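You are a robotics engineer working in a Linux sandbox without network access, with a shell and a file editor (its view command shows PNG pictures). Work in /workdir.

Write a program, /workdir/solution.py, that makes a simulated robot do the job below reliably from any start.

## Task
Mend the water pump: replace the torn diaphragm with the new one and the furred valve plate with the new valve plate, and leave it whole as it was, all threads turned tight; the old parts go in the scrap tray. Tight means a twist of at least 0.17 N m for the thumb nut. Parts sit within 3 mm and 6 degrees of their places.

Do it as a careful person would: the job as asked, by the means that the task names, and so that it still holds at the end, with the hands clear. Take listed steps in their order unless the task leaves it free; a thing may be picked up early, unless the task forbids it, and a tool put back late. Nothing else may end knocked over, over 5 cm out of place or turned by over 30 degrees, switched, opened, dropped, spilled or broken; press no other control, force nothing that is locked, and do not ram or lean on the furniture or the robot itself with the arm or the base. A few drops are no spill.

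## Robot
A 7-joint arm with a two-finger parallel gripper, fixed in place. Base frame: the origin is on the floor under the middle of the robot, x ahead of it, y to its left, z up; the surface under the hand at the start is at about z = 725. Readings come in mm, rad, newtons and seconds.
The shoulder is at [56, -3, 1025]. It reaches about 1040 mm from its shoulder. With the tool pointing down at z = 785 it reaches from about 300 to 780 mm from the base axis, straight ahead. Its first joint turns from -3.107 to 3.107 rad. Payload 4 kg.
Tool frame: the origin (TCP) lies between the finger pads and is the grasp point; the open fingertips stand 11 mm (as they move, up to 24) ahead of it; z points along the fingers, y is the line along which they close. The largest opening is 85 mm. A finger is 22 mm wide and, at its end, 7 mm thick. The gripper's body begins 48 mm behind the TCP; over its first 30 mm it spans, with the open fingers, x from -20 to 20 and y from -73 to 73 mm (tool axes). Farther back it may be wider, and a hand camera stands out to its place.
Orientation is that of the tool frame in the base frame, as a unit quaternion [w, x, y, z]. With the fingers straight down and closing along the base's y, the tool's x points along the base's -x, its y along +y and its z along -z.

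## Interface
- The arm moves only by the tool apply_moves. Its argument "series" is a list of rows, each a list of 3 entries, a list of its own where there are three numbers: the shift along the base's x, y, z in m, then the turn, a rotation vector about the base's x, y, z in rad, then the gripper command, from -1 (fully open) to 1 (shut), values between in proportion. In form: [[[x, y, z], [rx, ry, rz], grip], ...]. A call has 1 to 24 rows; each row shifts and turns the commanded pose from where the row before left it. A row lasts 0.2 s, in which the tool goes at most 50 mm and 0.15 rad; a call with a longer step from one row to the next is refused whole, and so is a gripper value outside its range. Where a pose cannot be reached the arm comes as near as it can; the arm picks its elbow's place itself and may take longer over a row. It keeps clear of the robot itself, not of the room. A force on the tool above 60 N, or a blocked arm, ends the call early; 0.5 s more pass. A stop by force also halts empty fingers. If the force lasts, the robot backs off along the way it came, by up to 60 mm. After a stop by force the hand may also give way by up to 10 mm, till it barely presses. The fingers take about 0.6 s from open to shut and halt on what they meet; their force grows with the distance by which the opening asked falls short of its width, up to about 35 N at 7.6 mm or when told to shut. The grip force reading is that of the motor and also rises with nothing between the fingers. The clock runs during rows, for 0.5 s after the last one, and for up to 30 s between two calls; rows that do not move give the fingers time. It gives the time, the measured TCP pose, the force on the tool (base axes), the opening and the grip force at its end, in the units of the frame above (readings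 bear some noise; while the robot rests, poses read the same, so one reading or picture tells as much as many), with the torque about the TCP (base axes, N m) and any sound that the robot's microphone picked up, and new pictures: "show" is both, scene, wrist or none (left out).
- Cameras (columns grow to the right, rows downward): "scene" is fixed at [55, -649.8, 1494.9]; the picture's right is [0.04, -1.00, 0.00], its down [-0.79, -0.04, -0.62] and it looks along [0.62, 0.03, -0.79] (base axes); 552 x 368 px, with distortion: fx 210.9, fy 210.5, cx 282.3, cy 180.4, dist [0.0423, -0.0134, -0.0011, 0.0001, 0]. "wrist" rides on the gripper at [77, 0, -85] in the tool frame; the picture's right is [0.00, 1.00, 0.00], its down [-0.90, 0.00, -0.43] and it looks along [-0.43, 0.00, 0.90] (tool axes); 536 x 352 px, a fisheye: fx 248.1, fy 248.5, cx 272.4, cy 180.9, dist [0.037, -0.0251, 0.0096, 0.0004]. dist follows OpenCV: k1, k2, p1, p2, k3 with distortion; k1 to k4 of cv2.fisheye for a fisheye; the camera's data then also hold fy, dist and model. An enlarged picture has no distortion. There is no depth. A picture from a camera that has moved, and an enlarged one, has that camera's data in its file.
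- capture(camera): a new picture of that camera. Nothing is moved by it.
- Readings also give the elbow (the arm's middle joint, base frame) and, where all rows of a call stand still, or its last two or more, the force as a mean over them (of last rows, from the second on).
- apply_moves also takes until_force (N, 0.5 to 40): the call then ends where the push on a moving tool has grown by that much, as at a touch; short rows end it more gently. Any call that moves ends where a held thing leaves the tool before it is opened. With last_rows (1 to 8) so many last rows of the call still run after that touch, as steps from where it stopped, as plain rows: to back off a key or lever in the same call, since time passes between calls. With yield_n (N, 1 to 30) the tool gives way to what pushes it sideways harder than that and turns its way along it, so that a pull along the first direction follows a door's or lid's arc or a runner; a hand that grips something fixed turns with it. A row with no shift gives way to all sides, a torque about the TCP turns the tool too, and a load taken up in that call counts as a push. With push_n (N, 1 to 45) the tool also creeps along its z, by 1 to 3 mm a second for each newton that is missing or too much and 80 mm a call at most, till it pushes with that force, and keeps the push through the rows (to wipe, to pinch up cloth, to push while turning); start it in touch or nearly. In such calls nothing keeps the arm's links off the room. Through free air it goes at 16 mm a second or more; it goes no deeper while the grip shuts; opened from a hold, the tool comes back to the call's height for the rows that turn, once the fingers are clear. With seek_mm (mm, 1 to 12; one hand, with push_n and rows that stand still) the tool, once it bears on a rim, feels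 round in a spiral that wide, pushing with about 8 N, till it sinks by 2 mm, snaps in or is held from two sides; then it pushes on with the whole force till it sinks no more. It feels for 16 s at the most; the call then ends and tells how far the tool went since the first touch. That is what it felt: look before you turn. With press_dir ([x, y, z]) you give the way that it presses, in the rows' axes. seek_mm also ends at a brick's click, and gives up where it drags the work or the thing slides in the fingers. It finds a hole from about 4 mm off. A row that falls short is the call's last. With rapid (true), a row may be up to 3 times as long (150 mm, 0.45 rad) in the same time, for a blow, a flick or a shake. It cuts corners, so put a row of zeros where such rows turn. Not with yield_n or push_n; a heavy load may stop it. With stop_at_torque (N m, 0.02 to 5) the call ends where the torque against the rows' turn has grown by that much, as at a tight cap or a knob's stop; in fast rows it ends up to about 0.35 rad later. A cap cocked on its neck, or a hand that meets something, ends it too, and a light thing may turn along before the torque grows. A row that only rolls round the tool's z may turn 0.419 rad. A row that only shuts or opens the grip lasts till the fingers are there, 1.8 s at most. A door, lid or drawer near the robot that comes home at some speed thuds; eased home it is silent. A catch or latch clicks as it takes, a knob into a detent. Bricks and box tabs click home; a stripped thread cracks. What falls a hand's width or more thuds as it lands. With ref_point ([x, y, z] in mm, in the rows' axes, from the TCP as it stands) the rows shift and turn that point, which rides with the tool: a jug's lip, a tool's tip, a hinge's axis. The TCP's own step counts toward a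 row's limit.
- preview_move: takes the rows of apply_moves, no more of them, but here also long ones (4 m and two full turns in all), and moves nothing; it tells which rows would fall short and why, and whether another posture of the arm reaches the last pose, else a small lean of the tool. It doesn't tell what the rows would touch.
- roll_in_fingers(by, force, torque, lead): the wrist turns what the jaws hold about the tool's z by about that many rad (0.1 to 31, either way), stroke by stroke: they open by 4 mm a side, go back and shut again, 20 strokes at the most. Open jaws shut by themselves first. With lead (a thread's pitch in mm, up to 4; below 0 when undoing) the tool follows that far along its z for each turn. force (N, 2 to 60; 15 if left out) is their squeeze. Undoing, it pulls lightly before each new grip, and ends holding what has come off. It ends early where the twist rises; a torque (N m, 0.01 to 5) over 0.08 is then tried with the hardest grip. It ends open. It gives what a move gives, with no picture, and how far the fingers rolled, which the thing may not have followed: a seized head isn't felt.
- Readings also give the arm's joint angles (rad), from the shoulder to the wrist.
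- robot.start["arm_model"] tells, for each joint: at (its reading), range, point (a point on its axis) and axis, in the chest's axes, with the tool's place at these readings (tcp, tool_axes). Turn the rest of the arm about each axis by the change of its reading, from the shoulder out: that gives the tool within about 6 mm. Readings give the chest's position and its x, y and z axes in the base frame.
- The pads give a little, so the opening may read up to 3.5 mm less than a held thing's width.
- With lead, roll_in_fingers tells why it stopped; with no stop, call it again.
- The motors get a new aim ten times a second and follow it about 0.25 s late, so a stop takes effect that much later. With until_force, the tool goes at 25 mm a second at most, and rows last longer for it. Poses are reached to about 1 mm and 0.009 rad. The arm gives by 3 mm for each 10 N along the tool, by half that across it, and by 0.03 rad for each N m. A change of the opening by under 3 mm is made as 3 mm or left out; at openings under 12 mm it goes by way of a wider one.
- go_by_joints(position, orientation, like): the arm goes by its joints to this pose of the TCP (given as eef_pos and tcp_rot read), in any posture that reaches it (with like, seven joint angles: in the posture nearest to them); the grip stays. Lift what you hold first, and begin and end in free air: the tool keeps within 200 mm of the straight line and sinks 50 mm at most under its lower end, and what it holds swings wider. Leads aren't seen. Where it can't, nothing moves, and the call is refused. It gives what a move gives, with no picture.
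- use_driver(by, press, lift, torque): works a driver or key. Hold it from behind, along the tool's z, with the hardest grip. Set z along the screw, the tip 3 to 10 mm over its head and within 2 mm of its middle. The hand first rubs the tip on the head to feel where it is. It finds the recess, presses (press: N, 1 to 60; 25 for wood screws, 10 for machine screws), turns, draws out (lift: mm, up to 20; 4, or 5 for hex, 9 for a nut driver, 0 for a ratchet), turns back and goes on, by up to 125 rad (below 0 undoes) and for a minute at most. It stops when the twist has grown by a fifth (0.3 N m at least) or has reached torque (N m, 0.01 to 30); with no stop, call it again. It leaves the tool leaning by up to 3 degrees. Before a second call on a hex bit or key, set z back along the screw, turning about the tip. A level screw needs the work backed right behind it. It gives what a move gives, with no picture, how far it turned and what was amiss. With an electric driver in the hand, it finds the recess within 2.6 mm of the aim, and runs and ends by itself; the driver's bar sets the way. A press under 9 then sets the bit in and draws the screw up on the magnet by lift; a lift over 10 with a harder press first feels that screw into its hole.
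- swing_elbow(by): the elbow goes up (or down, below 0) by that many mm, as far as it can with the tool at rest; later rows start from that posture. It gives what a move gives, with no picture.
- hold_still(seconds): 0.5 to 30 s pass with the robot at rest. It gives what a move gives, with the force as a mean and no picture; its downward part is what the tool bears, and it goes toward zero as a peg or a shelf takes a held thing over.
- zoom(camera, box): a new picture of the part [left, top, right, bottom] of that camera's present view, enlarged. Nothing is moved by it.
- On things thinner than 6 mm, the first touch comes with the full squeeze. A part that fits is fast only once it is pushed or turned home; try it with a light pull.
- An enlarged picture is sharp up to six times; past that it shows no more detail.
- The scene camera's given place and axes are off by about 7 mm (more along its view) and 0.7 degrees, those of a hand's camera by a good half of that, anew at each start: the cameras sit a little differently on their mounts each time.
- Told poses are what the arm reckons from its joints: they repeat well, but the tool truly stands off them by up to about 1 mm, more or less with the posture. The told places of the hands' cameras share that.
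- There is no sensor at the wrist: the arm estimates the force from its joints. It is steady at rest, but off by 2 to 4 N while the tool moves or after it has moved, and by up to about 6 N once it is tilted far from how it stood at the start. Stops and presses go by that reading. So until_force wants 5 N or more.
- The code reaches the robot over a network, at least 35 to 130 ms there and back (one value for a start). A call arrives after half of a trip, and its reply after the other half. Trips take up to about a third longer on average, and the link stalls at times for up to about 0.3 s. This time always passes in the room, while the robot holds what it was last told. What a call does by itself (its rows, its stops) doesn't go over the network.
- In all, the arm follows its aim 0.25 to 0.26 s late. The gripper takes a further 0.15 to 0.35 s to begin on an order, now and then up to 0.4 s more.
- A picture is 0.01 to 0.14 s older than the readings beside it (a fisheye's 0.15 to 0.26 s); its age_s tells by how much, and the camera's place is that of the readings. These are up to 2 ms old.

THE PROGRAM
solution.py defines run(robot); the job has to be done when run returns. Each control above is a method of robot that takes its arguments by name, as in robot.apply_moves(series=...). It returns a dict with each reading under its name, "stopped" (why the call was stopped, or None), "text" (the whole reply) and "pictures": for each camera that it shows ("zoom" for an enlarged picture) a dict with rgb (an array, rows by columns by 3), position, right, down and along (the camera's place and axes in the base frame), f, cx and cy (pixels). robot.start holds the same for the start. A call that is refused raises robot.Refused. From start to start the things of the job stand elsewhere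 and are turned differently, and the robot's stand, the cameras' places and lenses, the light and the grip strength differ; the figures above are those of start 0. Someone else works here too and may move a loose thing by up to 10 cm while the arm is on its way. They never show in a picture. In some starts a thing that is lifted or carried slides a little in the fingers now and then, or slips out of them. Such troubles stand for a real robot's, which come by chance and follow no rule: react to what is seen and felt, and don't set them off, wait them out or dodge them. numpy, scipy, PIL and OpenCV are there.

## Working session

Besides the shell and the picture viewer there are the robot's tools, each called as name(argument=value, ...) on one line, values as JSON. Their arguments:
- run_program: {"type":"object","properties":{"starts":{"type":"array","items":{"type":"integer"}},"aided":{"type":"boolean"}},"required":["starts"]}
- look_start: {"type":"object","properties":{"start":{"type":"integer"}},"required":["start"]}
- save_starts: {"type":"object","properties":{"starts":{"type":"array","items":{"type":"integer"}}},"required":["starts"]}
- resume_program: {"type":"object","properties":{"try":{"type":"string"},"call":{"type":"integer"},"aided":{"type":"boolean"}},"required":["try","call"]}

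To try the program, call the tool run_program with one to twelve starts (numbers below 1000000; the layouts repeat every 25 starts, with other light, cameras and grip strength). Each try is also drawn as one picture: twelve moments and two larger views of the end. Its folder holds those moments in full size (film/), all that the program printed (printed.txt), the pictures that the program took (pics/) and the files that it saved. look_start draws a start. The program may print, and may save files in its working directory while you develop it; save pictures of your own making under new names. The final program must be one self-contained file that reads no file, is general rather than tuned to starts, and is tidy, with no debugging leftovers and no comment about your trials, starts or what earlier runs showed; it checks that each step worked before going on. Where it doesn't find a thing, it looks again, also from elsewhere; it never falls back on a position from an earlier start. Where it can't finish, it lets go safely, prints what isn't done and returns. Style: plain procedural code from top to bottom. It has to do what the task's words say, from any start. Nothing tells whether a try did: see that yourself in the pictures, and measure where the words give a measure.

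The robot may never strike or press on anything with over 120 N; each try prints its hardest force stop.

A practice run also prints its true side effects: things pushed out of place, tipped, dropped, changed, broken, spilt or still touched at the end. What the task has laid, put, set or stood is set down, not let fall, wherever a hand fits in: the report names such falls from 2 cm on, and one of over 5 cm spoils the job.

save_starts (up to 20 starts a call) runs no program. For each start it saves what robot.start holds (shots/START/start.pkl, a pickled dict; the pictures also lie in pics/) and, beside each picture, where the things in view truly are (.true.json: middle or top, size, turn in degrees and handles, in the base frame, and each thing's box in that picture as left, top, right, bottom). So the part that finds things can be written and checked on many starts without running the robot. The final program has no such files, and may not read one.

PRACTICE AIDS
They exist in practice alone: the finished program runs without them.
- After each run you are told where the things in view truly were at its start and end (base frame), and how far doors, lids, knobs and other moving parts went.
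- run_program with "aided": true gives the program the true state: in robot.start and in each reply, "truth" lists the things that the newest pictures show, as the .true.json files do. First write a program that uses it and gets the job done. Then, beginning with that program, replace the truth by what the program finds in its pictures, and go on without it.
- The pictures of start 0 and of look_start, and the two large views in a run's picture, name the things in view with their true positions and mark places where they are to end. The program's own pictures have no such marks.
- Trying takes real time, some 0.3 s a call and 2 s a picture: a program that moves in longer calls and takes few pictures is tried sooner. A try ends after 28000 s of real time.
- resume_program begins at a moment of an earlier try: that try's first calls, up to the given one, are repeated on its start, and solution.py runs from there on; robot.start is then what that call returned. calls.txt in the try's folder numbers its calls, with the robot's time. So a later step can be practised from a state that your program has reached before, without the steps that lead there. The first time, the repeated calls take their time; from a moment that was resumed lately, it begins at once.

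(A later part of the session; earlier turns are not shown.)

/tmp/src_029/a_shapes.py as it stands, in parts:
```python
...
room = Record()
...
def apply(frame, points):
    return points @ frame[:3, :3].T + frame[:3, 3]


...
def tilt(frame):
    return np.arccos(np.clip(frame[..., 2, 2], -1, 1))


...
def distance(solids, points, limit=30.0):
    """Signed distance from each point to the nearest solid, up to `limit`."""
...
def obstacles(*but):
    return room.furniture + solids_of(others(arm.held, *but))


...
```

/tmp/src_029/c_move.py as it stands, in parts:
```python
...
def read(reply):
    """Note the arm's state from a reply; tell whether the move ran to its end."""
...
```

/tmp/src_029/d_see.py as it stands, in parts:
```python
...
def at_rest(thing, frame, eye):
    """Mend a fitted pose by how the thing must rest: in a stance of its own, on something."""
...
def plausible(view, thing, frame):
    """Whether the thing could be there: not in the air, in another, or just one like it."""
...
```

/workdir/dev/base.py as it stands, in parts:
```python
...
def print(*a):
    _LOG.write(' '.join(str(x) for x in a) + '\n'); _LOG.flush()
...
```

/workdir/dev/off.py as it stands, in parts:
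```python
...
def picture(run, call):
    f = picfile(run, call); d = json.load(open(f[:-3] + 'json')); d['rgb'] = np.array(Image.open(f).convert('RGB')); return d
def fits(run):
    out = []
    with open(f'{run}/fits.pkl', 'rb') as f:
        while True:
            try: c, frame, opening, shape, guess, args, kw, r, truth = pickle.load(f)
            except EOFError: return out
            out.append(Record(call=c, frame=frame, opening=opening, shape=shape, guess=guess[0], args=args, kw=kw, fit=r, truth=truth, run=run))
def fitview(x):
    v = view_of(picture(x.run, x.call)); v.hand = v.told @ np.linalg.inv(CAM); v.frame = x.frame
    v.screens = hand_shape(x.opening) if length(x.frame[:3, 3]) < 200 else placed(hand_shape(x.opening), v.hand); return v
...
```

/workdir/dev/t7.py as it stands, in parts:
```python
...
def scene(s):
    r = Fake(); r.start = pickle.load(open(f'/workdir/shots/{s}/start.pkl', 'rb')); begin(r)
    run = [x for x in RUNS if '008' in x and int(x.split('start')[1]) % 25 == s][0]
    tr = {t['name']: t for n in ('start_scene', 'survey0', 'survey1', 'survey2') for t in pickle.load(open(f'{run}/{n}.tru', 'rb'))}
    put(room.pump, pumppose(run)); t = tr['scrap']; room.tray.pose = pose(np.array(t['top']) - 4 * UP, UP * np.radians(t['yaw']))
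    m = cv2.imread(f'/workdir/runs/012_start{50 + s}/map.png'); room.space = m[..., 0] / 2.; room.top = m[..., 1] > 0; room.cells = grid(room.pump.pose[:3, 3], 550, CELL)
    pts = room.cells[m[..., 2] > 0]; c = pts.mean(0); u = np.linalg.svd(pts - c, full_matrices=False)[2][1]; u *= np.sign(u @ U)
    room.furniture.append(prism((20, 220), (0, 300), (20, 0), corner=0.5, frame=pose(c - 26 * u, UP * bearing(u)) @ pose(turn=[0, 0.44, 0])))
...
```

```bash
cd /workdir && for s in 24 413 4 13 54 50 55 53; do echo "== $s"; grep -E '!|RAISED' runs/033_start$s/log.txt | grep -v "RAISED Slipped" | cut -c1-200; done; echo; grep -n -A40 '!DROP pump head' runs/033_start4/log.txt | cut -c1-230 | tail -45
```

```text
== 24
   585 #212    !DROP pump head at[ 257.4 -497.6  868.6] tilt0 err[-0.6  1.4 36.6] dyaw0.6 truetilt0
   749 #303   !DROP new diaphragm at[ 304.1 -648.3  794.9] tilt0 err[ 0.1  0.7 64.9] dyaw-0.7 truetilt0
   775 #318   !SOUND heard thud
   776 #319   !DROP new diaphragm at[ 303.5 -648.5  824. ] tilt0 err[-0.5  0.5 94. ] dyaw-0.3 truetilt0
   864 #366   !DROP new valve plate at[  98.  -522.2  796.4] tilt0 err[ 1.   0.8 65.4] dyaw-2.6 truetilt0
   893 #386   !SOUND heard thud
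   895 #387   !DROP new valve plate at[  97.  -522.4  825.8] tilt0 err[ 0.  -1.4 94.8] dyaw-0.0 truetilt0
== 413
   310 #117    !SOUND heard thud
   312 #118    !DROP thumb nut at[ 238.7 -533.7  892. ] tilt0 err[ 22.7 -34.7  40. ] dyaw0.0 truetilt0
   351 #136     !STOP stopped in row 2: the held thing left the tool; the commanded pose is now the measured one [0.6, 0.2, 0.4]
   389 #155     !STOP stopped in row 17: the held thing left the tool; the commanded pose is now the measured one [0.0, -1.0, -1.8]
   704 #277    !STOP stopped in row 11: the held thing left the tool; the commanded pose is now the measured one [-0.2, -1.0, -0.4]
   704 #277    !SOUND heard thud
   750 #305    !UNWIND hand[ 407.6 -255.9  788.1] lean54 j7=-2.58/0.37 w=32.4
   809 #343    !DROP pump head at[ 258.1 -499.   871.1] tilt0 err[ 0.1 -1.  39.1] dyaw0.0 truetilt0
   871 #365   !DROP pump head at[ 267.7 -491.2  891.2] tilt3 err[ 1.7  6.8 27.2] dyaw-6.6 truetilt21
  1031 #413     !DROP furred valve plate at[ 257.2 -498.3  861.9] tilt0 err[-0.8  0.7 38.9] dyaw0.1 truetilt0
  1610 #545   !DROP new valve plate at[ 132.3 -611.3  796. ] tilt0 err[-3.7 -3.3 65. ] dyaw-0.7 truetilt0
  2002 #709   !STOP stopped in row 5: the held thing left the tool; the commanded pose is now the measured one [-1.0, -0.4, -1.0]
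== 4
   602 #213   !DROP pump head at[ 259.4 -497.8  890.4] tilt0 err[ 1.4  0.2 58.4] dyaw0.3 truetilt0
   658 #233   !DROP pump head at[ 267.6 -485.2  890.8] tilt0 err[ 4.6 -5.2 36.8] dyaw5.9 truetilt0
   829 #263   < nudge RAISED Stuck("the hand can't get at the pump head") hand[ 214.6 -437.1 1003. ] lean6 j7=0.56/1.21 w=85.3
   829 #263  < make_room RAISED Stuck("the hand can't get at the pump head") hand[ 214.6 -437.1 1003. ] lean6 j7=0.56/1.21 w=85.3
   829 #263 < move RAISED Stuck("the hand can't get at the pump head") hand[ 214.6 -437.1 1003. ] lean6 j7=0.56/1.21 w=85.3
== 13
   432 #151    !SOUND heard thud
   434 #152    !DROP thumb nut at[ 366.4 -481.9  878.9] tilt0 err[  0.4   0.1 141.9] dyaw0.0 truetilt0
   462 #174    !DROP thumb nut at[ 396.2 -472.6  779.7] tilt0 err[17.2  8.4 43.7] dyaw0.0 truetilt75
   678 #274   !DROP pump head at[ 257.5 -497.7  891.6] tilt0 err[ 0.5  0.3 59.6] dyaw-0.0 truetilt0
   938 #432   !DROP thumb nut at[ 392.1 -381.   778.9] tilt1
  1005 #460   < nudge RAISED Stuck("the hand can't get at the thumb nut") hand[  80.4 -685.8  899.9] lean17 j7=-0.85/-0.71 w=85.3
  1005 #460  < make_room RAISED Stuck("the hand can't get at the thumb nut") hand[  80.4 -685.8  899.9] lean17 j7=-0.85/-0.71 w=85.3
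  1005 #460 < put_on RAISED Stuck("the hand can't get at the thumb nut") hand[  80.4 -685.8  899.9] lean17 j7=-0.85/-0.71 w=85.3
== 54
   590 #217    !DROP pump head at[ 256.3 -498.3  878.6] tilt0 err[-1.7  0.7 46.6] dyaw0.3 truetilt0
   727 #290    !DROP torn diaphragm at[ 238.2 -524.8  871. ] tilt0 err[ 2.2  1.2 41. ] dyaw-6.0 truetilt42
  1249 #382   !DROP new diaphragm at[ 156.5 -595.3  766.5] tilt0 err[-1.5 -0.3 36.5] dyaw0.6 truetilt0
  1310 #419   !DROP new valve plate at[ 247.7 -692.   771.3] tilt0 err[-3.3  0.  40.3] dyaw0.1 truetilt0
  1338 #439   !DROP new valve plate at[ 250.  -691.   770.5] tilt0 err[-5.  -4.  39.5] dyaw0.0 truetilt0
== 50
   608 #204   !DROP pump head at[ 470.6 -497.7  890.1] tilt0 err[-0.4  0.3 58.1] dyaw1.0 truetilt0
   664 #225   !DROP pump head at[ 470.7 -497.6  890. ] tilt0 err[-0.3  0.4 58. ] dyaw-0.2 truetilt0
   756 #264     !DROP furred valve plate at[ 470.3 -498.3  857. ] tilt0 err[ 0.3  0.7 34. ] dyaw-0.9 truetilt0
  1493 #345      !SHORT row 3 (row 3: joint 1 at its end (1 is at the shoulder); short by 8.0 mm and 0.052 rad) [-3.061, -0.607, -1.58, 1.99, -1.066, 0.986, 1.358]
  1495 #347      !SHORT row 1 (row 1: joint 1 at its end (1 is at the shoulder); short by 19.0 mm and 0.105 rad) [-3.063, -0.628, -1.555, 1.983, -1.087, 1.019, 1.379]
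  1495 #347      !UNWIND hand[ 352.4 -357.6  978.7] lean25 j7=1.38/0.42 w=84.8
  1532 #366    !DROP furred valve plate at[ 470.3 -498.8  872.1] tilt180 err[ 0.3  0.2 49.1] dyaw-50.8 truetilt0
  2478 #463    !DROP furred valve plate at[ 415.4 -536.9  872. ] tilt0 err[ 16.4  14.1 131. ] dyaw32.2 truetilt180
== 55
   611 #204    !DROP pump head at[ 400.6 -568.5  879.3] tilt0 err[ 0.6  0.5 47.3] dyaw0.3 truetilt0
   708 #252    !DROP furred valve plate at[ 345.4 -603.9  871.4] tilt0 err[  5.4   3.1 130.4] dyaw15.7 truetilt180
   869 #297    !DROP furred valve plate at[ 325.7 -609.1  789.8] tilt179 err[-0.3  0.9 48.8] dyaw11.9 truetilt180
   970 #355   !DROP new diaphragm at[ 274.6 -626.8  764.8] tilt0 err[ 0.6  1.2 34.8] dyaw0.2 truetilt0
  1009 #375   !DROP new diaphragm at[ 275.2 -626.9  794.6] tilt0 err[ 0.2  1.1 64.6] dyaw-0.6 truetilt0
== 53
   453 #151    !SOUND heard thud
   454 #152    !DROP thumb nut at[ 480.3 -399.2  880.2] tilt0 err[87.3 63.8 28.2] dyaw0.0 truetilt0
   642 #230    !DROP pump head at[ 435.  -462.8  871.5] tilt0 err[ 0.   1.2 39.5] dyaw0.1 truetilt0
   818 #326   !DROP new diaphragm at[ 189.3 -549.1  769.6] tilt0 err[ 0.3  0.9 39.6] dyaw-0.4 truetilt0
   883 #370   !DROP new valve plate at[ 559.8 -360.8  795.8] tilt0 err[-0.2  1.2 64.8] dyaw-1.6 truetilt0
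   944 #410   !DROP pump head at[ 652.1 -248.   823.4] tilt0 err[-2.9 -8.  73.4] dyaw4.1 truetilt0

101-   642 #222   - refresh pump head = True at[ 258.2 -498.2  831.7] tilt0 err[ 0.2 -0.2 -0.3] dyaw0.3 truetilt0  q0.69@222 
102-   649 #228   - take_hold pump head = True at[ 258.2 -498.2  831.7] tilt0 err[ 0.2 -0.2 -0.3] dyaw0.3 truetilt0 hand[ 258.  -498.   864.9] lean0 j7=-0.11/0.40 w=34.0 q0.58@228 q0.58@228 7s
103-   653 #229   - lift pump head = True at[ 258.7 -497.9  878.7] tilt0 err[ 0.7  0.1 -0.3] dyaw0.3 truetilt0 hand[ 258.1 -497.4  911.7] lean0 j7=-0.08/0.40 w=34.0  
104-   653 #229  < pick pump head  = True at[ 258.7 -497.9  878.7] tilt0 err[ 0.7  0.1 -0.3] dyaw0.3 truetilt0   20s
105-   653 #229  > bring pump head 
106-   653 #229   - plan pump head slope0 lean 0>1 roll 0.4>2.5 goal[ 422.8 -252.5  724.3] 0s
107:   658 #233   !DROP pump head at[ 267.6 -485.2  890.8] tilt0 err[ 4.6 -5.2 36.8] dyaw5.9 truetilt0
108-   658 #233  < bring RAISED Slipped('induced') hand[ 267.  -484.8  923.7] lean0 j7=0.03/0.53 w=0.0
109-   658 #233  > find_again pump head
110-   658 #233   > find pump head [ 267.6 -485.2  890.8] True
111-   661 #237    - fits_at pump head [ 277.8 -502.5  748.4] True = [fit0.63]  q0.25@237 .28 .82 .23 .36 .63 .38 .32 .38 .32 .35 .32 .26 .35 .35 592s
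112-   695 #240     - refresh pump head = True at[ 264.3 -479.2  846.1] tilt180 err[ 1.3  0.8 -7.9] dyaw-89.8 truetilt0  q0.66@240 
113-   695 #240    - shows_from_nearer pump head = True at[ 264.3 -479.2  846.1] tilt180 err[ 1.3  0.8 -7.9] dyaw-89.8 truetilt0  q0.66@240 17s
114-   695 #240   < find pump head [ 267.6 -485.2  890.8] True =  at[ 264.3 -479.2  846.1] tilt180 err[ 1.3  0.8 -7.9] dyaw-89.8 truetilt0   612s
115-   695 #240  < find_again pump head =  at[ 264.3 -479.2  846.1] tilt180 err[ 1.3  0.8 -7.9] dyaw-89.8 truetilt0   612s
116-   695 #240  - plan pump head slope0 NONE 0s
117-   695 #240  > make_room pump head
118-   702 #242    - refresh pump = True at[ 258.5 -498.9  788.1] tilt0 err[ 0.5 -0.9  0.1] dyaw0.2 truetilt0  q0.63@242 
119-   702 #242   - shows_from_nearer pump = True at[ 258.5 -498.9  788.1] tilt0 err[ 0.5 -0.9  0.1] dyaw0.2 truetilt0  q0.63@242 
120-   705 #245    - refresh pump head = True at[ 264.3 -479.2  846.6] tilt180 err[ 1.3  0.8 -7.4] dyaw-89.7 truetilt0  q0.67@245 
121-   705 #245   - shows_from_nearer pump head = True at[ 264.3 -479.2  846.6] tilt180 err[ 1.3  0.8 -7.4] dyaw-89.7 truetilt0  q0.67@245 
122-   705 #245   > nudge pump head
123-   724 #249    > find_again pump head
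124-   724 #249     > find pump head [ 264.3 -479.2  846.6] True
125-   727 #253      - fits_at pump head [ 210.3 -460.   748.4] True = []  q0.23@253 .25 .27 .21 .27 106s
126-   727 #254      - fits_at pump head [ 197.8 -490.   748.4] True = []  q0.22@254 .21 .29 .32 .28 132s
127-   727 #255      - fits_at pump head [ 230.3 -485.   748.4] True = [fit0.52]  q0.21@255 .26 .27 .29 .29 .26 .30 .29 .30 .19 .32 .25 .25 .52 .32 315s
128-   821 #258       - refresh pump head = True at[ 237.8 -468.6  835.2] tilt154 err[  6.8  -4.6 -11.8] dyaw-0.2 truetilt27  q0.63@258 
129-   821 #258      - shows_from_nearer pump head = True at[ 237.8 -468.6  835.2] tilt154 err[  6.8  -4.6 -11.8] dyaw-0.2 truetilt27  q0.63@258 21s
130-   821 #258     < find pump head [ 264.3 -479.2  846.6] True =  at[ 237.8 -468.6  835.2] tilt154 err[  6.8  -4.6 -11.8] dyaw-0.2 truetilt27   578s
131-   821 #258    < find_again pump head =  at[ 237.8 -468.6  835.2] tilt154 err[  6.8  -4.6 -11.8] dyaw-0.2 truetilt27   578s
132-   821 #258   < nudge pump head =  at[ 237.8 -468.6  835.2] tilt154 err[  6.8  -4.6 -11.8] dyaw-0.2 truetilt27   608s
133-   821 #258  < make_room pump head =  at[ 237.8 -468.6  835.2] tilt154 err[  6.8  -4.6 -11.8] dyaw-0.2 truetilt27   625s
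134-   821 #258  > make_room pump head
135-   826 #260    - refresh pump = True at[ 258.9 -499.   788.3] tilt0 err[ 0.9 -1.   0.3] dyaw0.3 truetilt0  q0.68@260 
136-   826 #260   - shows_from_nearer pump = True at[ 258.9 -499.   788.3] tilt0 err[ 0.9 -1.   0.3] dyaw0.3 truetilt0  q0.68@260 
137-   829 #263    - refresh pump head = True at[ 237.6 -468.4  835.3] tilt154 err[  6.6  -4.4 -11.7] dyaw-0.2 truetilt27  q0.63@263 
138-   829 #263   - shows_from_nearer pump head = True at[ 237.6 -468.4  835.3] tilt154 err[  6.6  -4.4 -11.7] dyaw-0.2 truetilt27  q0.63@263 
139-   829 #263   > nudge pump head
140-   829 #263   < nudge RAISED Stuck("the hand can't get at the pump head") hand[ 214.6 -437.1 1003. ] lean6 j7=0.56/1.21 w=85.3
141-   829 #263  < make_room RAISED Stuck("the hand can't get at the pump head") hand[ 214.6 -437.1 1003. ] lean6 j7=0.56/1.21 w=85.3
142-   829 #263 < move RAISED Stuck("the hand can't get at the pump head") hand[ 214.6 -437.1 1003. ] lean6 j7=0.56/1.21 w=85.3
143-   829 #263 > withdraw
144-   834 #264 < withdraw =    
145-   834 #264 END 3006s real
```

```bash
cd /workdir && tail -32 runs/033_start13/log.txt | cut -c1-230; ls runs/033_start4/pics | grep png | tail -8 | tr '\n' ' '; ls runs/033_start13/pics | grep png | tail -8 | tr '\n' ' '; cat dev/mont.py
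```

```text
   941 #438    - fits_at thumb nut [528.1   1.5 737.5] True = []  q0.35@438 .52 .45 .22 .27 .40 .24 .41 .33 .31 .47 .45 .36 .34 .35 31s
   941 #439    - fits_at thumb nut [  55.6 -826.   737.5] True = [fit0.59 fit0.64]  q0.27@439 .19 .59 .64 .37 14s
   963 #441     - refresh thumb nut = False at[  71.7 -799.6  742. ] tilt65  q0.24@441 
   966 #443     - refresh thumb nut = True at[  81.7 -788.7  736. ] tilt75  q0.60@443 
   966 #443    - shows_from_nearer thumb nut = True at[  81.7 -788.7  736. ] tilt75  q0.24@441 q0.60@443 9s
   966 #443   < find thumb nut [ 392.1 -381.   778.9] True =  at[  81.7 -788.7  736. ] tilt75   76s
   966 #443  < find_again thumb nut =  at[  81.7 -788.7  736. ] tilt75   76s
   966 #443  - plan thumb nut slope0 NONE 0s
   966 #443  - plan thumb nut slope75 NONE 9s
   966 #443  - plan thumb nut slope92 NONE 8s
   966 #443  > make_room thumb nut
   979 #446    - refresh scrap tray = True at[  45.8 -710.9  739.5] tilt0  q0.71@446 
   979 #446   - shows_from_nearer scrap tray = True at[  45.8 -710.9  739.5] tilt0  q0.71@446 9s
   984 #448    - refresh thumb nut = False at[  81.7 -788.7  736. ] tilt75  q0.22@448 
   986 #450    - refresh thumb nut = False at[  81.7 -788.7  736. ] tilt75  q0.48@450 
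   990 #452   - shows_from_nearer thumb nut = False at[  81.7 -788.7  736. ] tilt75  q0.22@448 q0.48@450 8s
   990 #452   > find_again thumb nut
   990 #452    > find thumb nut [  81.7 -788.7  736. ] True
   994 #456     - fits_at thumb nut [  73.1 -803.5  737.5] True = []  q0.16@456 .10 .26 .32 .18 10s
   994 #457     - fits_at thumb nut [ -51.9 -686.   737.5] True = []  q0.18@457 .20 .51 .49 .45 9s
   994 #458     - fits_at thumb nut [   0.6 -738.5  737.5] True = [fit0.56]  q0.18@458 .23 .56 .28 .20 10s
  1005 #460      - refresh thumb nut = True at[  -1.4 -722.8  742.1] tilt75  q0.51@460 
  1005 #460     - shows_from_nearer thumb nut = True at[  -1.4 -722.8  742.1] tilt75  q0.51@460 
  1005 #460    < find thumb nut [  81.7 -788.7  736. ] True =  at[  -1.4 -722.8  742.1] tilt75   36s
  1005 #460   < find_again thumb nut =  at[  -1.4 -722.8  742.1] tilt75   36s
  1005 #460   > nudge thumb nut
  1005 #460   < nudge RAISED Stuck("the hand can't get at the thumb nut") hand[  80.4 -685.8  899.9] lean17 j7=-0.85/-0.71 w=85.3
  1005 #460  < make_room RAISED Stuck("the hand can't get at the thumb nut") hand[  80.4 -685.8  899.9] lean17 j7=-0.85/-0.71 w=85.3
  1005 #460 < put_on RAISED Stuck("the hand can't get at the thumb nut") hand[  80.4 -685.8  899.9] lean17 j7=-0.85/-0.71 w=85.3
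  1005 #460 > withdraw
  1018 #461 < withdraw =    7s
  1018 #461 END 2418s real
289_zoom.png 296_wrist.png 297_zoom.png 298_zoom.png 300_zoom.png 304_zoom.png 306_zoom.png 309_zoom.png 499_zoom.png 501_zoom.png 503_zoom.png 508_wrist.png 509_zoom.png 510_zoom.png 511_zoom.png 513_zoom.png import sys
from PIL import Image
out, cols, size = sys.argv[1], int(sys.argv[2]), int(sys.argv[3])
fs = sys.argv[4:]
ims = [Image.open(f).convert('RGB') for f in fs]
ims = [im.resize((int(im.width*size/max(im.size)), int(im.height*size/max(im.size))), Image.LANCZOS) for im in ims]
h = max(im.height for im in ims)
W = Image.new('RGB', (size*cols, h*((len(fs)+cols-1)//cols)))
for i, im in enumerate(ims): W.paste(im, ((i%cols)*size, (i//cols)*h))
W.save(out)
```

```bash
cd /workdir && sed -n '/!DROP thumb nut at\[ 392.1/,$p' runs/033_start13/log.txt | head -8 | cut -c1-230; ls runs/033_start13/pics | grep png | tail -20 | tr '\n' ' '; echo; ls runs/033_start4/pics | grep png | tail -16 | tr '\n' ' '; cat src/b_fit.py
```

```text
   938 #432   !DROP thumb nut at[ 392.1 -381.   778.9] tilt1
   938 #432  < bring RAISED Slipped('induced') hand[ 391.9 -380.4  802.3] lean0 j7=-0.42/0.04 w=0.0
   938 #432  > find_again thumb nut
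   938 #432   > find thumb nut [ 392.1 -381.   778.9] True
   941 #436    - fits_at thumb nut [ 570.6 -148.5  737.5] True = []  q0.13@436 .16 .00 .00 .00 9s
   941 #437    - fits_at thumb nut [ 458.1 -461.   737.5] True = []  q0.77@437 .32 .44 .67 .45 10s
   941 #438    - fits_at thumb nut [528.1   1.5 737.5] True = []  q0.35@438 .52 .45 .22 .27 .40 .24 .41 .33 .31 .47 .45 .36 .34 .35 31s
   941 #439    - fits_at thumb nut [  55.6 -826.   737.5] True = [fit0.59 fit0.64]  q0.27@439 .19 .59 .64 .37 14s
460_zoom.png 461_zoom.png 468_zoom.png 470_zoom.png 480_zoom.png 487_wrist.png 488_zoom.png 489_zoom.png 490_zoom.png 491_zoom.png 493_zoom.png 495_zoom.png 499_zoom.png 501_zoom.png 503_zoom.png 508_wrist.png 509_zoom.png 510_zoom.png 511_zoom.png 513_zoom.png 
259_zoom.png 263_zoom.png 265_zoom.png 271_zoom.png 279_wrist.png 280_zoom.png 284_zoom.png 286_zoom.png 289_zoom.png 296_wrist.png 297_zoom.png 298_zoom.png 300_zoom.png 304_zoom.png 306_zoom.png 309_zoom.png # -------------------------------------------------- fitting shapes to pictures

NO_FIT = Record(share=0.0, merit=-np.inf)
STANDING = (4, 4, 0.4, 0.003, 0.003, 0.1)  # plays, as fine_pose takes them
LOOSE = (5, 5, 5, 0.18, 0.18, 0.18)
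FALLEN = (6, 6, 10, 0.18, 0.18, 0.18)


def gradients(rgb, blur=1.2, caution=3, dimming=0.0):
    """How fast each colour changes across and down the picture, against its grain.

    Changes of mere brightness count less by the share `dimming`.
    """
    shade = cv2.GaussianBlur(np.log(rgb.astype(np.float32) + 30), (0, 0), blur)
    shade -= dimming * shade.mean(-1, keepdims=True)
    across, down = cv2.Sobel(shade, -1, 1, 0), cv2.Sobel(shade, -1, 0, 1)
    grain = 0.02 * (1 - dimming) + caution * np.median(np.sqrt((across ** 2 + down ** 2).sum(-1)))
    return across / grain, down / grain


def edge_field(across, down):
    """The cosine and sine of twice each edge's direction; they fade where there is no edge."""
    field = np.stack([(across ** 2 - down ** 2).sum(-1), 2 * (across * down).sum(-1)], -1)
    return field / ((across ** 2 + down ** 2).sum(-1)[..., None] + 1)


def view_of(picture, mount=np.eye(4)):
    told = pose(picture["position"])
    axes = np.stack([picture["right"], picture["down"], picture["along"]], -1)
    told[:3, :3] = Rotation.from_matrix(axes).as_matrix()
    return Record(picture=picture, told=told, frame=told @ mount, screens=[], paint=None,
                  gradients=gradients(picture["rgb"]))


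def project(picture, camera, points):
    """Pixels of the points, by the lens of `picture` at the pose `camera`."""
    x, y, z = np.moveaxis((points - camera[:3, 3]) @ camera[:3, :3], -1, 0)
    x, y = x / np.maximum(z, 1), y / np.maximum(z, 1)
    if picture.get("model") == "fisheye":
        radius = np.hypot(x, y) + 1e-9
        angle = np.arctan(radius)
        scale = angle * np.polyval([*picture["dist"][::-1], 1], angle ** 2) / radius
        x, y = x * scale, y * scale
    elif "dist" in picture:
        scale = np.polyval([*picture["dist"][1::-1], 1], np.minimum(x * x + y * y, 4))
        x, y = x * scale, y * scale
    return np.stack([picture["cx"] + picture["f"] * x,
                     picture["cy"] + picture.get("fy", picture["f"]) * y], -1)


def sample(image, pixels):
    return cv2.remap(image, pixels.astype(np.float32), None, cv2.INTER_LINEAR)


def seen_at(view, image, points):
    return sample(image, project(view.picture, view.frame, points))


def within(picture, pixels, margin):
    size = np.array(picture["rgb"].shape[1::-1])
    return np.all((pixels >= margin) & (pixels <= size - 1 - margin), axis=-1)


def pixels_per_mm(view, point):
    return view.picture["f"] / max(20, (point - view.frame[:3, 3]) @ view.frame[:3, 2])


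def outline(view, shape, frame, screens):
    """The shape's edge points in this view, their pixels and their normals there."""
    points, directions = edges(placed(shape, frame), view.frame[:3, 3], [*view.screens, *screens])
    pixels = project(view.picture, view.frame, points)
    normals = unit(project(view.picture, view.frame, points + directions) - pixels)[:, ::-1]
    keep = within(view.picture, pixels, 3)
    return points[keep], pixels[keep], normals[keep] * (1, -1)


def cover(view, points):
    """What share of each row of points has the colour that the view is searched for."""
    return seen_at(view, view.paint, points).mean(-1)


def rough_poses(view, shape, guesses, reach, screens, count):
    """Slide each guess about by up to `reach`; give the poses that lie best on edges."""
    step = max(1.0, reach / 12)
    blur = 0.6 * step * pixels_per_mm(view, guesses[0][:3, 3])
    field = cv2.GaussianBlur(edge_field(*view.gradients), (0, 0), blur)
    shifts = grid(NONE, reach, step).reshape(-1, 3)
    surface, found = skin(shape), []
    for guess in guesses:
        points, _, normals = outline(view, shape, guess, screens)
        if len(points) < 20:
            continue
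        x, y = normals.T
        seen = seen_at(view, field, points + shifts[:, None])
        scores = (seen[..., 0] @ (x * x - y * y) + seen[..., 1] @ (2 * x * y)) / (len(points) + 30)
        if view.paint is not None:
            scores += cover(view, apply(guess, surface) + shifts[:, None])
        found.append((scores.max(), shifted(guess, shifts[scores.argmax()])))
    return [frame for _, frame in sorted(found, key=lambda item: -item[0])[:count]]


def nearest_edges(view, shape, frame, width, screens):
    """Pair the shape's edge points with the picture's edges up to `width` mm away."""
    points, pixels, normals = outline(view, shape, frame, screens)
    if len(points) == 0:
        return None
    scale = pixels_per_mm(view, points.mean(0))
    offsets = np.linspace(-1, 1, 41) * max(3.0, width * scale)
    line = pixels[:, None] + normals[:, None] * offsets[:, None]
    across, down = (sample(part, line) for part in view.gradients)
    x, y = normals.T[..., None, None]
    strength = length(across * x + down * y) - 0.7 * length(across * y - down * x)
    peaks = np.zeros(strength.shape, bool)
    peaks[:, 1:-1] = strength[:, 1:-1] >= np.maximum(strength[:, 2:], strength[:, :-2])
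    strength = np.maximum(strength, 0) * peaks
    best = (np.sqrt(strength) * (1 - 0.5 * (offsets / offsets[-1]) ** 2)).argmax(1)
    each = np.arange(len(points))
    return Record(view=view, points=apply(np.linalg.inv(frame), points), pixels=line[each, best],
                  normals=normals / scale, near=max(0.45, 1.2 / scale),
                  weights=1 - 1 / (1 + strength[each, best] ** 2))


def misfit(pair, frame, camera):
    """How far, in mm, each edge point lies from its edge in the picture."""
    pixels = project(pair.view.picture, camera, apply(frame, pair.points))
    return np.sum((pixels - pair.pixels) * pair.normals, -1)


def fine_pose(views, shape, guess, play, screens=(), camera_play=(0,) * 6, widths=(2.5, 1.4, 0.8)):
    """Fit the pose, and if asked the camera's mount, to the edges in the views.

    A play tells how far each shift and turn is likely to be off. The result's share
    is how much of the shape's edges was found; its merit also counts their length.
    """
    plays = np.array([*play, *camera_play], float)
    free = np.flatnonzero(plays)

    def poses(values):
        change = np.zeros(12)
        change[free] = values * plays[free]
        return shifted(guess, change[:3], change[3:6]), pose(change[6:9], change[9:])

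    def residuals(values):
        frame, mount = poses(values)
        off = np.concatenate([misfit(pair, frame, pair.camera @ mount) for pair in pairs])
        robust = np.sign(off) * np.sqrt(np.log1p((4 * off / width) ** 2))
        return np.concatenate([robust * weights * trust, values])

    values = np.zeros(len(free))
    frame, mount = poses(values)
    for width in widths:
        pairs = []
        for view in views:
            moved = Record(**{**vars(view), "frame": view.frame @ mount})
            pair = nearest_edges(moved, shape, frame, width, screens)
            if pair:
                pair.camera = view.frame
                pairs.append(pair)
        if not pairs:
            return NO_FIT
        weights = np.concatenate([pair.weights for pair in pairs])
        trust = np.sqrt(40 * len(pairs) / (weights @ weights + 40))
        values = least_squares(residuals, values, max_nfev=12).x
        frame, mount = poses(values)
    hits = np.concatenate([np.abs(misfit(pair, frame, pair.camera @ mount)) < pair.near
                           for pair in pairs])
    share = (hits @ weights) / (len(hits) + 10)
    return Record(share=share, merit=(share - 0.4) * len(hits), pose=frame, mount=mount)


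def best_fit(view, shape, guesses, reach, play, screens=(), count=3):
    fits = [fine_pose([view], shape, rough, play, screens)
            for rough in rough_poses(view, shape, guesses, reach, screens, count)]
    if view.paint is not None:
        fits = [fit for fit in fits
                if fit.share and cover(view, apply(fit.pose, skin(shape)[None])) > 0.55]
    return max(fits, key=lambda fit: fit.share, default=NO_FIT)
```

```bash
cd /workdir && a=runs/033_start13/pics; b=runs/033_start4/pics; python3 dev/mont.py pics/f033.png 3 520 $a/480_zoom.png $a/487_wrist.png $a/488_zoom.png $a/491_zoom.png $a/495_zoom.png $a/513_zoom.png $b/280_zoom.png $b/284_zoom.png $b/304_zoom.png
```

```text
(no output)
```

View /workdir/pics/f033.png

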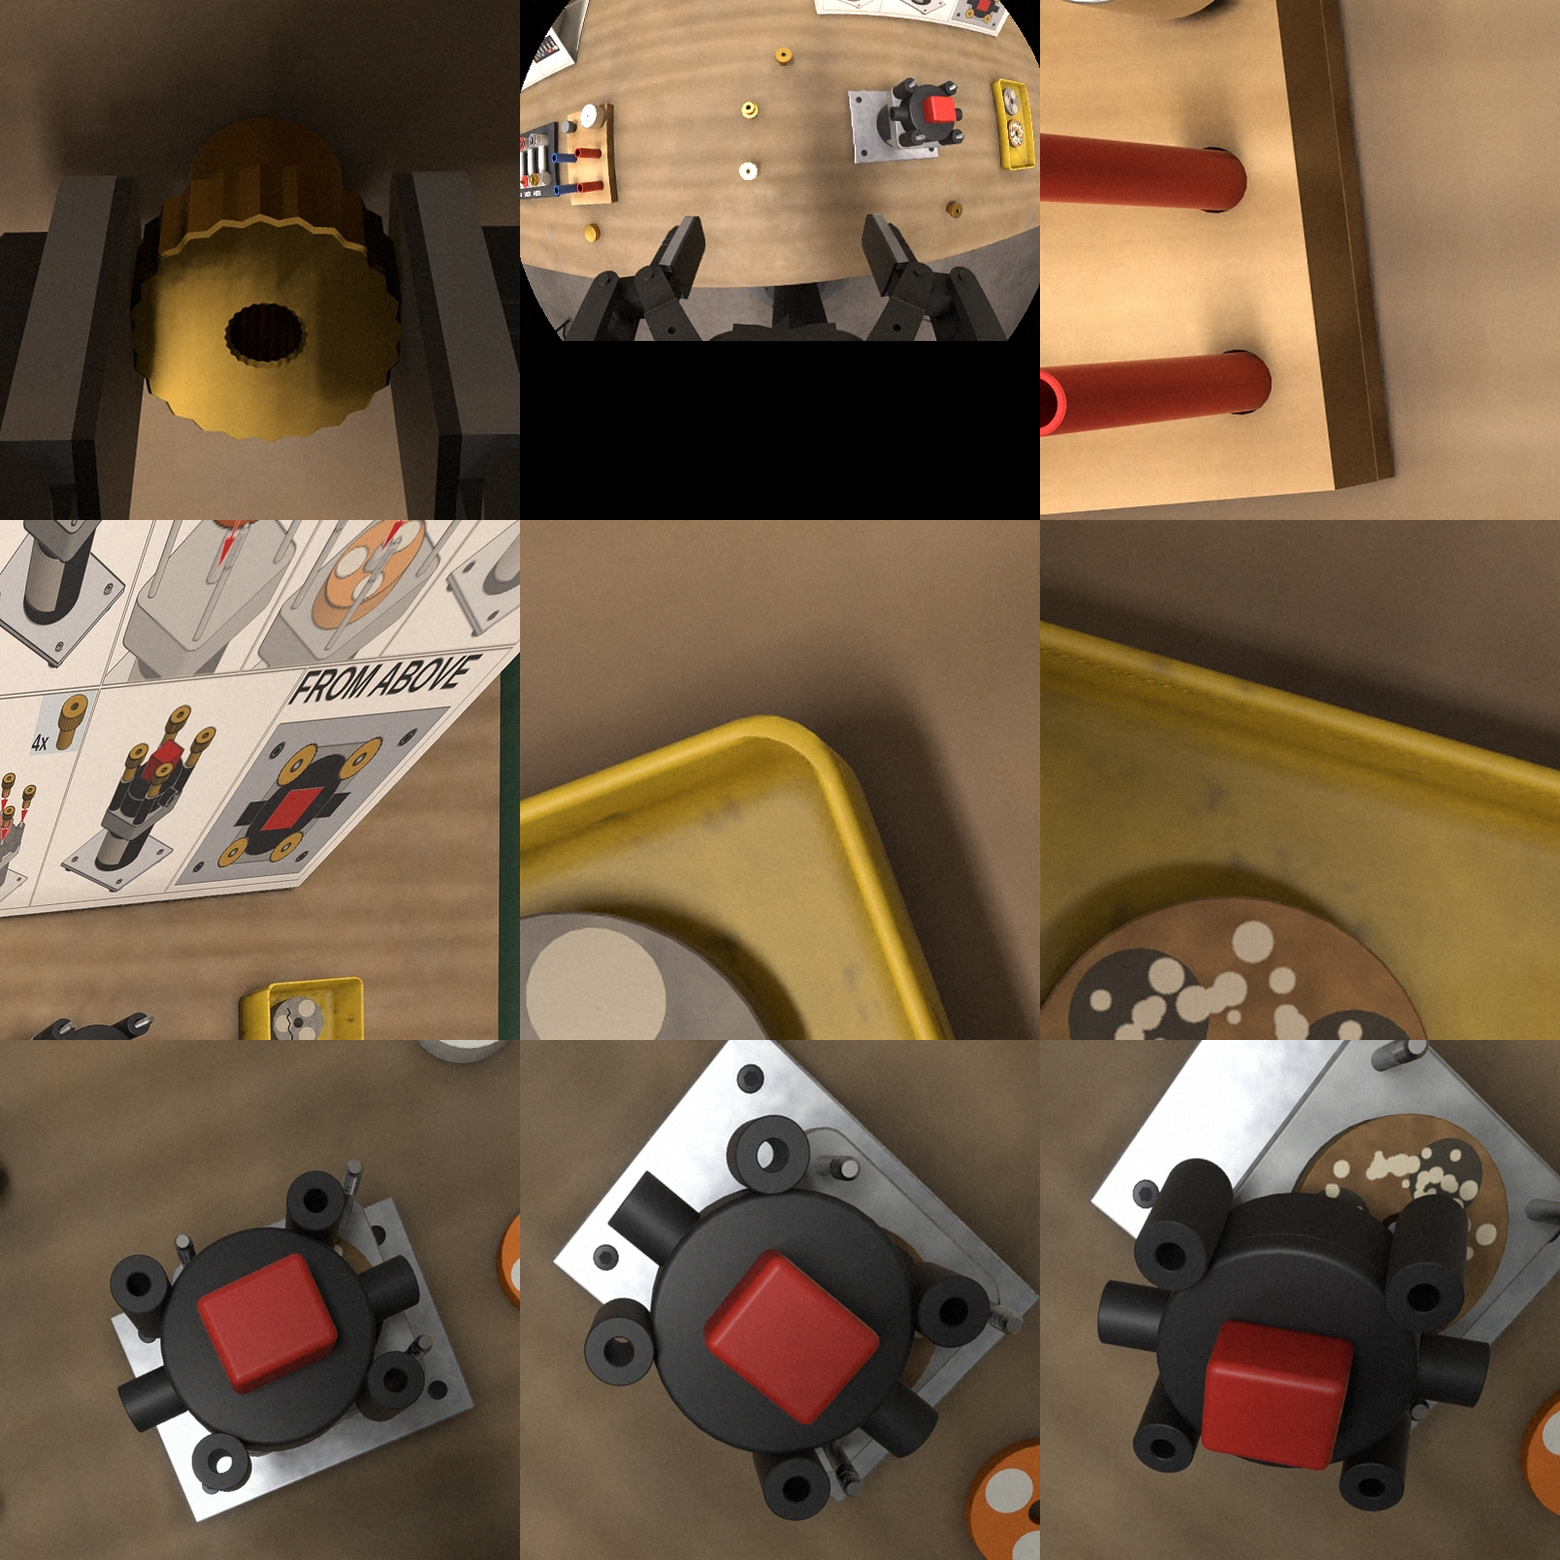

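```bash
cd /workdir && sed -n 20,80p dev/off.py; echo ----; cat dev/t26.py | head -40; echo ----; cat runs/033_start4/pics/280_zoom.json | head -c 600; grep -l fits.pkl dev/*.py
```

```text
    im = (255 * (v.picture['rgb'] / 255.) ** gamma).astype(np.uint8); im = cv2.resize(im, None, fx=scale, fy=scale, interpolation=cv2.INTER_CUBIC)
    for k, (shape, frame) in enumerate(items):
        for p in outline(v, shape, frame, [])[1]: cv2.circle(im, tuple(np.round(((p + .5) * scale - .5) * 8).astype(int).tolist()), 8, [(0, 255, 0), (0, 255, 255), (255, 0, 255)][k % 3], -1, cv2.LINE_AA, 3)
    return im
def sheet(ims, cols, out='pics/m.png', size=None):
    if size: ims = [cv2.resize(i, None, fx=size / max(i.shape), fy=size / max(i.shape), interpolation=cv2.INTER_AREA) for i in ims]
    h = max(i.shape[0] for i in ims); w = max(i.shape[1] for i in ims); W = np.zeros((h * -(-len(ims) // cols), w * cols, 3), np.uint8)
    for k, i in enumerate(ims): W[k // cols * h:k // cols * h + i.shape[0], k % cols * w:k % cols * w + i.shape[1]] = i
    Image.fromarray(W).save('/workdir/' + out)
def err(a, b): return np.r_[a[:3, 3] - b[:3, 3], np.degrees(turn_between(b, a))]
RUNS = sorted(glob.glob('/workdir/runs/00[78]*'))
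import json
def picfile(run, call):
    calls = [int(l.split()[0]) for l in open(f'{run}/calls.txt') if l.split()[-1] in ('zoom', 'capture')]
    fs = sorted((f for f in glob.glob(f'{run}/pics/*.png') if '/000_' not in f), key=lambda f: int(os.path.basename(f).split('_')[0]))
    return fs[calls.index(call)]
def picture(run, call):
    f = picfile(run, call); d = json.load(open(f[:-3] + 'json')); d['rgb'] = np.array(Image.open(f).convert('RGB')); return d
def fits(run):
    out = []
    with open(f'{run}/fits.pkl', 'rb') as f:
        while True:
            try: c, frame, opening, shape, guess, args, kw, r, truth = pickle.load(f)
            except EOFError: return out
            out.append(Record(call=c, frame=frame, opening=opening, shape=shape, guess=guess[0], args=args, kw=kw, fit=r, truth=truth, run=run))
def fitview(x):
    v = view_of(picture(x.run, x.call)); v.hand = v.told @ np.linalg.inv(CAM); v.frame = x.frame
    v.screens = hand_shape(x.opening) if length(x.frame[:3, 3]) < 200 else placed(hand_shape(x.opening), v.hand); return v
def show(items, cols=3, size=480, gamma=0.8):
    ims = []
    for run, call in items:
        run = f'/workdir/runs/{run}'; xs = [x for x in fits(run) if x.call == call]
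        if not xs: ims.append(picture(run, call)['rgb']); continue
        xs2 = sorted([x for x in xs if x.fit.share], key=lambda x: -x.fit.merit)[:1]
        ims.append(draw(fitview(xs[0]), [(x.shape, x.fit.pose) for x in xs2], gamma=gamma))
    sheet(ims, cols, size=size)
----
exec(open('/workdir/dev/off.py').read())
import re
D = {}
for run in sorted(glob.glob('runs/021_*')):
    X = fits(run)
    for l in open(run + '/log.txt'):
        m = re.search(r'take_hold (\D+?) = True.*?@(\d+)', l)
        if m:
            a, b = [x for x in X if x.call == int(m.group(2))][:2]; d = b.fit.share - a.fit.share; dz = (b.fit.pose - a.fit.pose)[2, 3]
            D.setdefault(m.group(1), []).append([d, dz])
            if d > 0.05:
                print(run[-3:], m.group(1), re.search(r'tilt\d+ err\[[^\]]*\]', l).group(0), end=': ')
                if 'diaph' not in m.group(1):
                    v = fitview(a); f = a.fit
                    for k in range(4): f = best_fit(v, a.shape, [f.pose], 0, (0.7, 0.3, 3, 0.01, 0.08, 0.02)); print(round(f.share, 2), (f.pose - a.fit.pose)[[0, 2], 3], end=' ')
                print(round(a.fit.share, 2), round(d, 2), round(dz, 1))
for k, A in D.items(): print(k, len(A), np.percentile(A, [0, 50, 90, 100], axis=0).T.ravel())
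----
{"position": [244.1, -429.4, 1074.2], "right": [-0.9198, -0.3923, 0.0018], "down": [-0.3917, 0.9186, 0.0507], "along": [-0.0216, 0.0459, -0.9987], "f": 718.0, "cx": 272.9, "cy": 514.6, "age_s": 0.245}dev/harness.py
dev/off.py
dev/t13.py
dev/t27.py
```

```bash
cd /workdir && cat > dev/t30.py <<'EOF'
__name__ = 'x'
exec(open('/workdir/dev/t7.py').read())
scene(4)
for nut in room.nuts: nut.on = None; nut.pose = None
head = room.head; head.on = None; head.pose = None
X = fits('runs/033_start4')
for call in (237, 255):
  for x in X:
    if x.call == call and x.fit.share > 0.3:
        v = fitview(x); f = x.fit.pose; g = at_rest(head, f, v.frame[:3, 3])
        print(call, round(x.fit.share, 2), apply(f, head.middle), round(np.degrees(tilt(f))), apply(g, head.middle), distance(obstacles(), apply(f, head.skin)).min().round(1), distance(obstacles(), apply(g, head.skin)).min().round(1), plausible(v, head, g))
p = picture('runs/033_start13', 435); rgb = p['rgb']; print(rgb.shape)
for name, (c, r) in dict(a=(235, 176), b=(237, 113), c=(272, 57), table=(200, 176), table2=(270, 176)).items():
    print(name, rgb[r - 9:r + 10:3, c - 9:c + 10:3].reshape(-1, 3)[::4].tolist())
EOF
python3 dev/t30.py
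```

```text
237 0.82 [ 264.46 -478.61  853.64] 0 [ 264.46 -478.61  853.64] 5.5 5.5 True
237 0.36 [ 264.82 -478.68  823.31] 179 [ 264.18 -477.29  830.95] -8.3 -2.3 True
237 0.63 [ 264.47 -478.54  838.53] 180 [ 265.15 -480.01  830.9 ] -1.5 -0.3 True
237 0.38 [ 292.15 -487.64  764.44] 89 [ 292.15 -487.64  764.44] -27.0 -27.0 False
237 0.32 [ 251.14 -463.15  851.56] 90 [ 250.89 -462.17  858.69] -7.0 -0.1 True
237 0.38 [ 248.76 -463.43  868.27] 89 [ 248.76 -463.43  868.27] 1.6 1.3 True
237 0.32 [ 261.33 -519.74  764.1 ] 19 [ 261.33 -519.74  764.1 ] -26.5 -26.5 False
237 0.35 [ 266.37 -478.57  847.3 ] 10 [ 267.16 -480.15  839.39] 2.2 -2.4 True
237 0.32 [ 264.71 -478.68  859.35] 15 [ 264.71 -478.68  859.35] 0.3 0.3 True
237 0.35 [ 268.71 -476.31  831.67] 170 [ 268.46 -475.89  834.02] -2.5 -0.1 True
237 0.35 [ 261.5  -475.89  845.81] 170 [ 262.42 -478.09  834.05] -0.0 -1.5 True
255 0.3 [ 232.33 -497.79  771.71] 89 [ 232.33 -497.79  771.71] -23.9 -23.8 False
255 0.3 [ 235.01 -480.44  883.06] 91 [ 235.01 -480.44  883.06] -2.2 -2.5 True
255 0.32 [ 231.31 -462.64  848.26] 34 [ 231.31 -462.64  848.26] -1.9 -1.9 True
255 0.52 [ 238.28 -467.39  832.2 ] 155 [ 238.23 -469.31  820.66] -2.2 -8.5 False
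255 0.32 [ 222.03 -479.77  874.85] 110 [ 222.03 -479.77  874.85] -1.6 -1.6 True
(352, 536, 3)
a [[200, 164, 127], [151, 122, 89], [255, 255, 227], [255, 243, 205], [255, 254, 248], [179, 153, 112], [88, 58, 12], [225, 203, 165], [255, 255, 251], [255, 255, 242], [255, 255, 235], [255, 235, 205], [180, 148, 110]]
b [[188, 155, 121], [172, 140, 98], [241, 220, 153], [167, 128, 72], [43, 16, 0], [158, 125, 87], [255, 251, 178], [159, 132, 79], [174, 129, 44], [255, 237, 177], [103, 74, 26], [184, 150, 92], [165, 131, 103]]
c [[203, 164, 128], [199, 161, 111], [225, 178, 93], [200, 158, 97], [229, 181, 92], [173, 137, 94], [111, 80, 17], [162, 117, 59], [244, 188, 80], [149, 104, 39], [119, 89, 51], [117, 77, 33], [147, 118, 89]]
table [[183, 151, 115], [188, 153, 116], [191, 156, 123], [199, 160, 123], [202, 167, 129], [205, 169, 129], [206, 170, 133], [203, 167, 132], [205, 168, 133], [202, 164, 128], [199, 165, 126], [190, 155, 118], [195, 161, 120]]
table2 [[180, 146, 109], [173, 144, 108], [184, 151, 116], [178, 146, 108], [186, 153, 118], [180, 145, 111], [180, 146, 109], [181, 147, 112], [177, 144, 109], [172, 144, 107], [160, 130, 98], [166, 134, 99], [159, 124, 94]]
```

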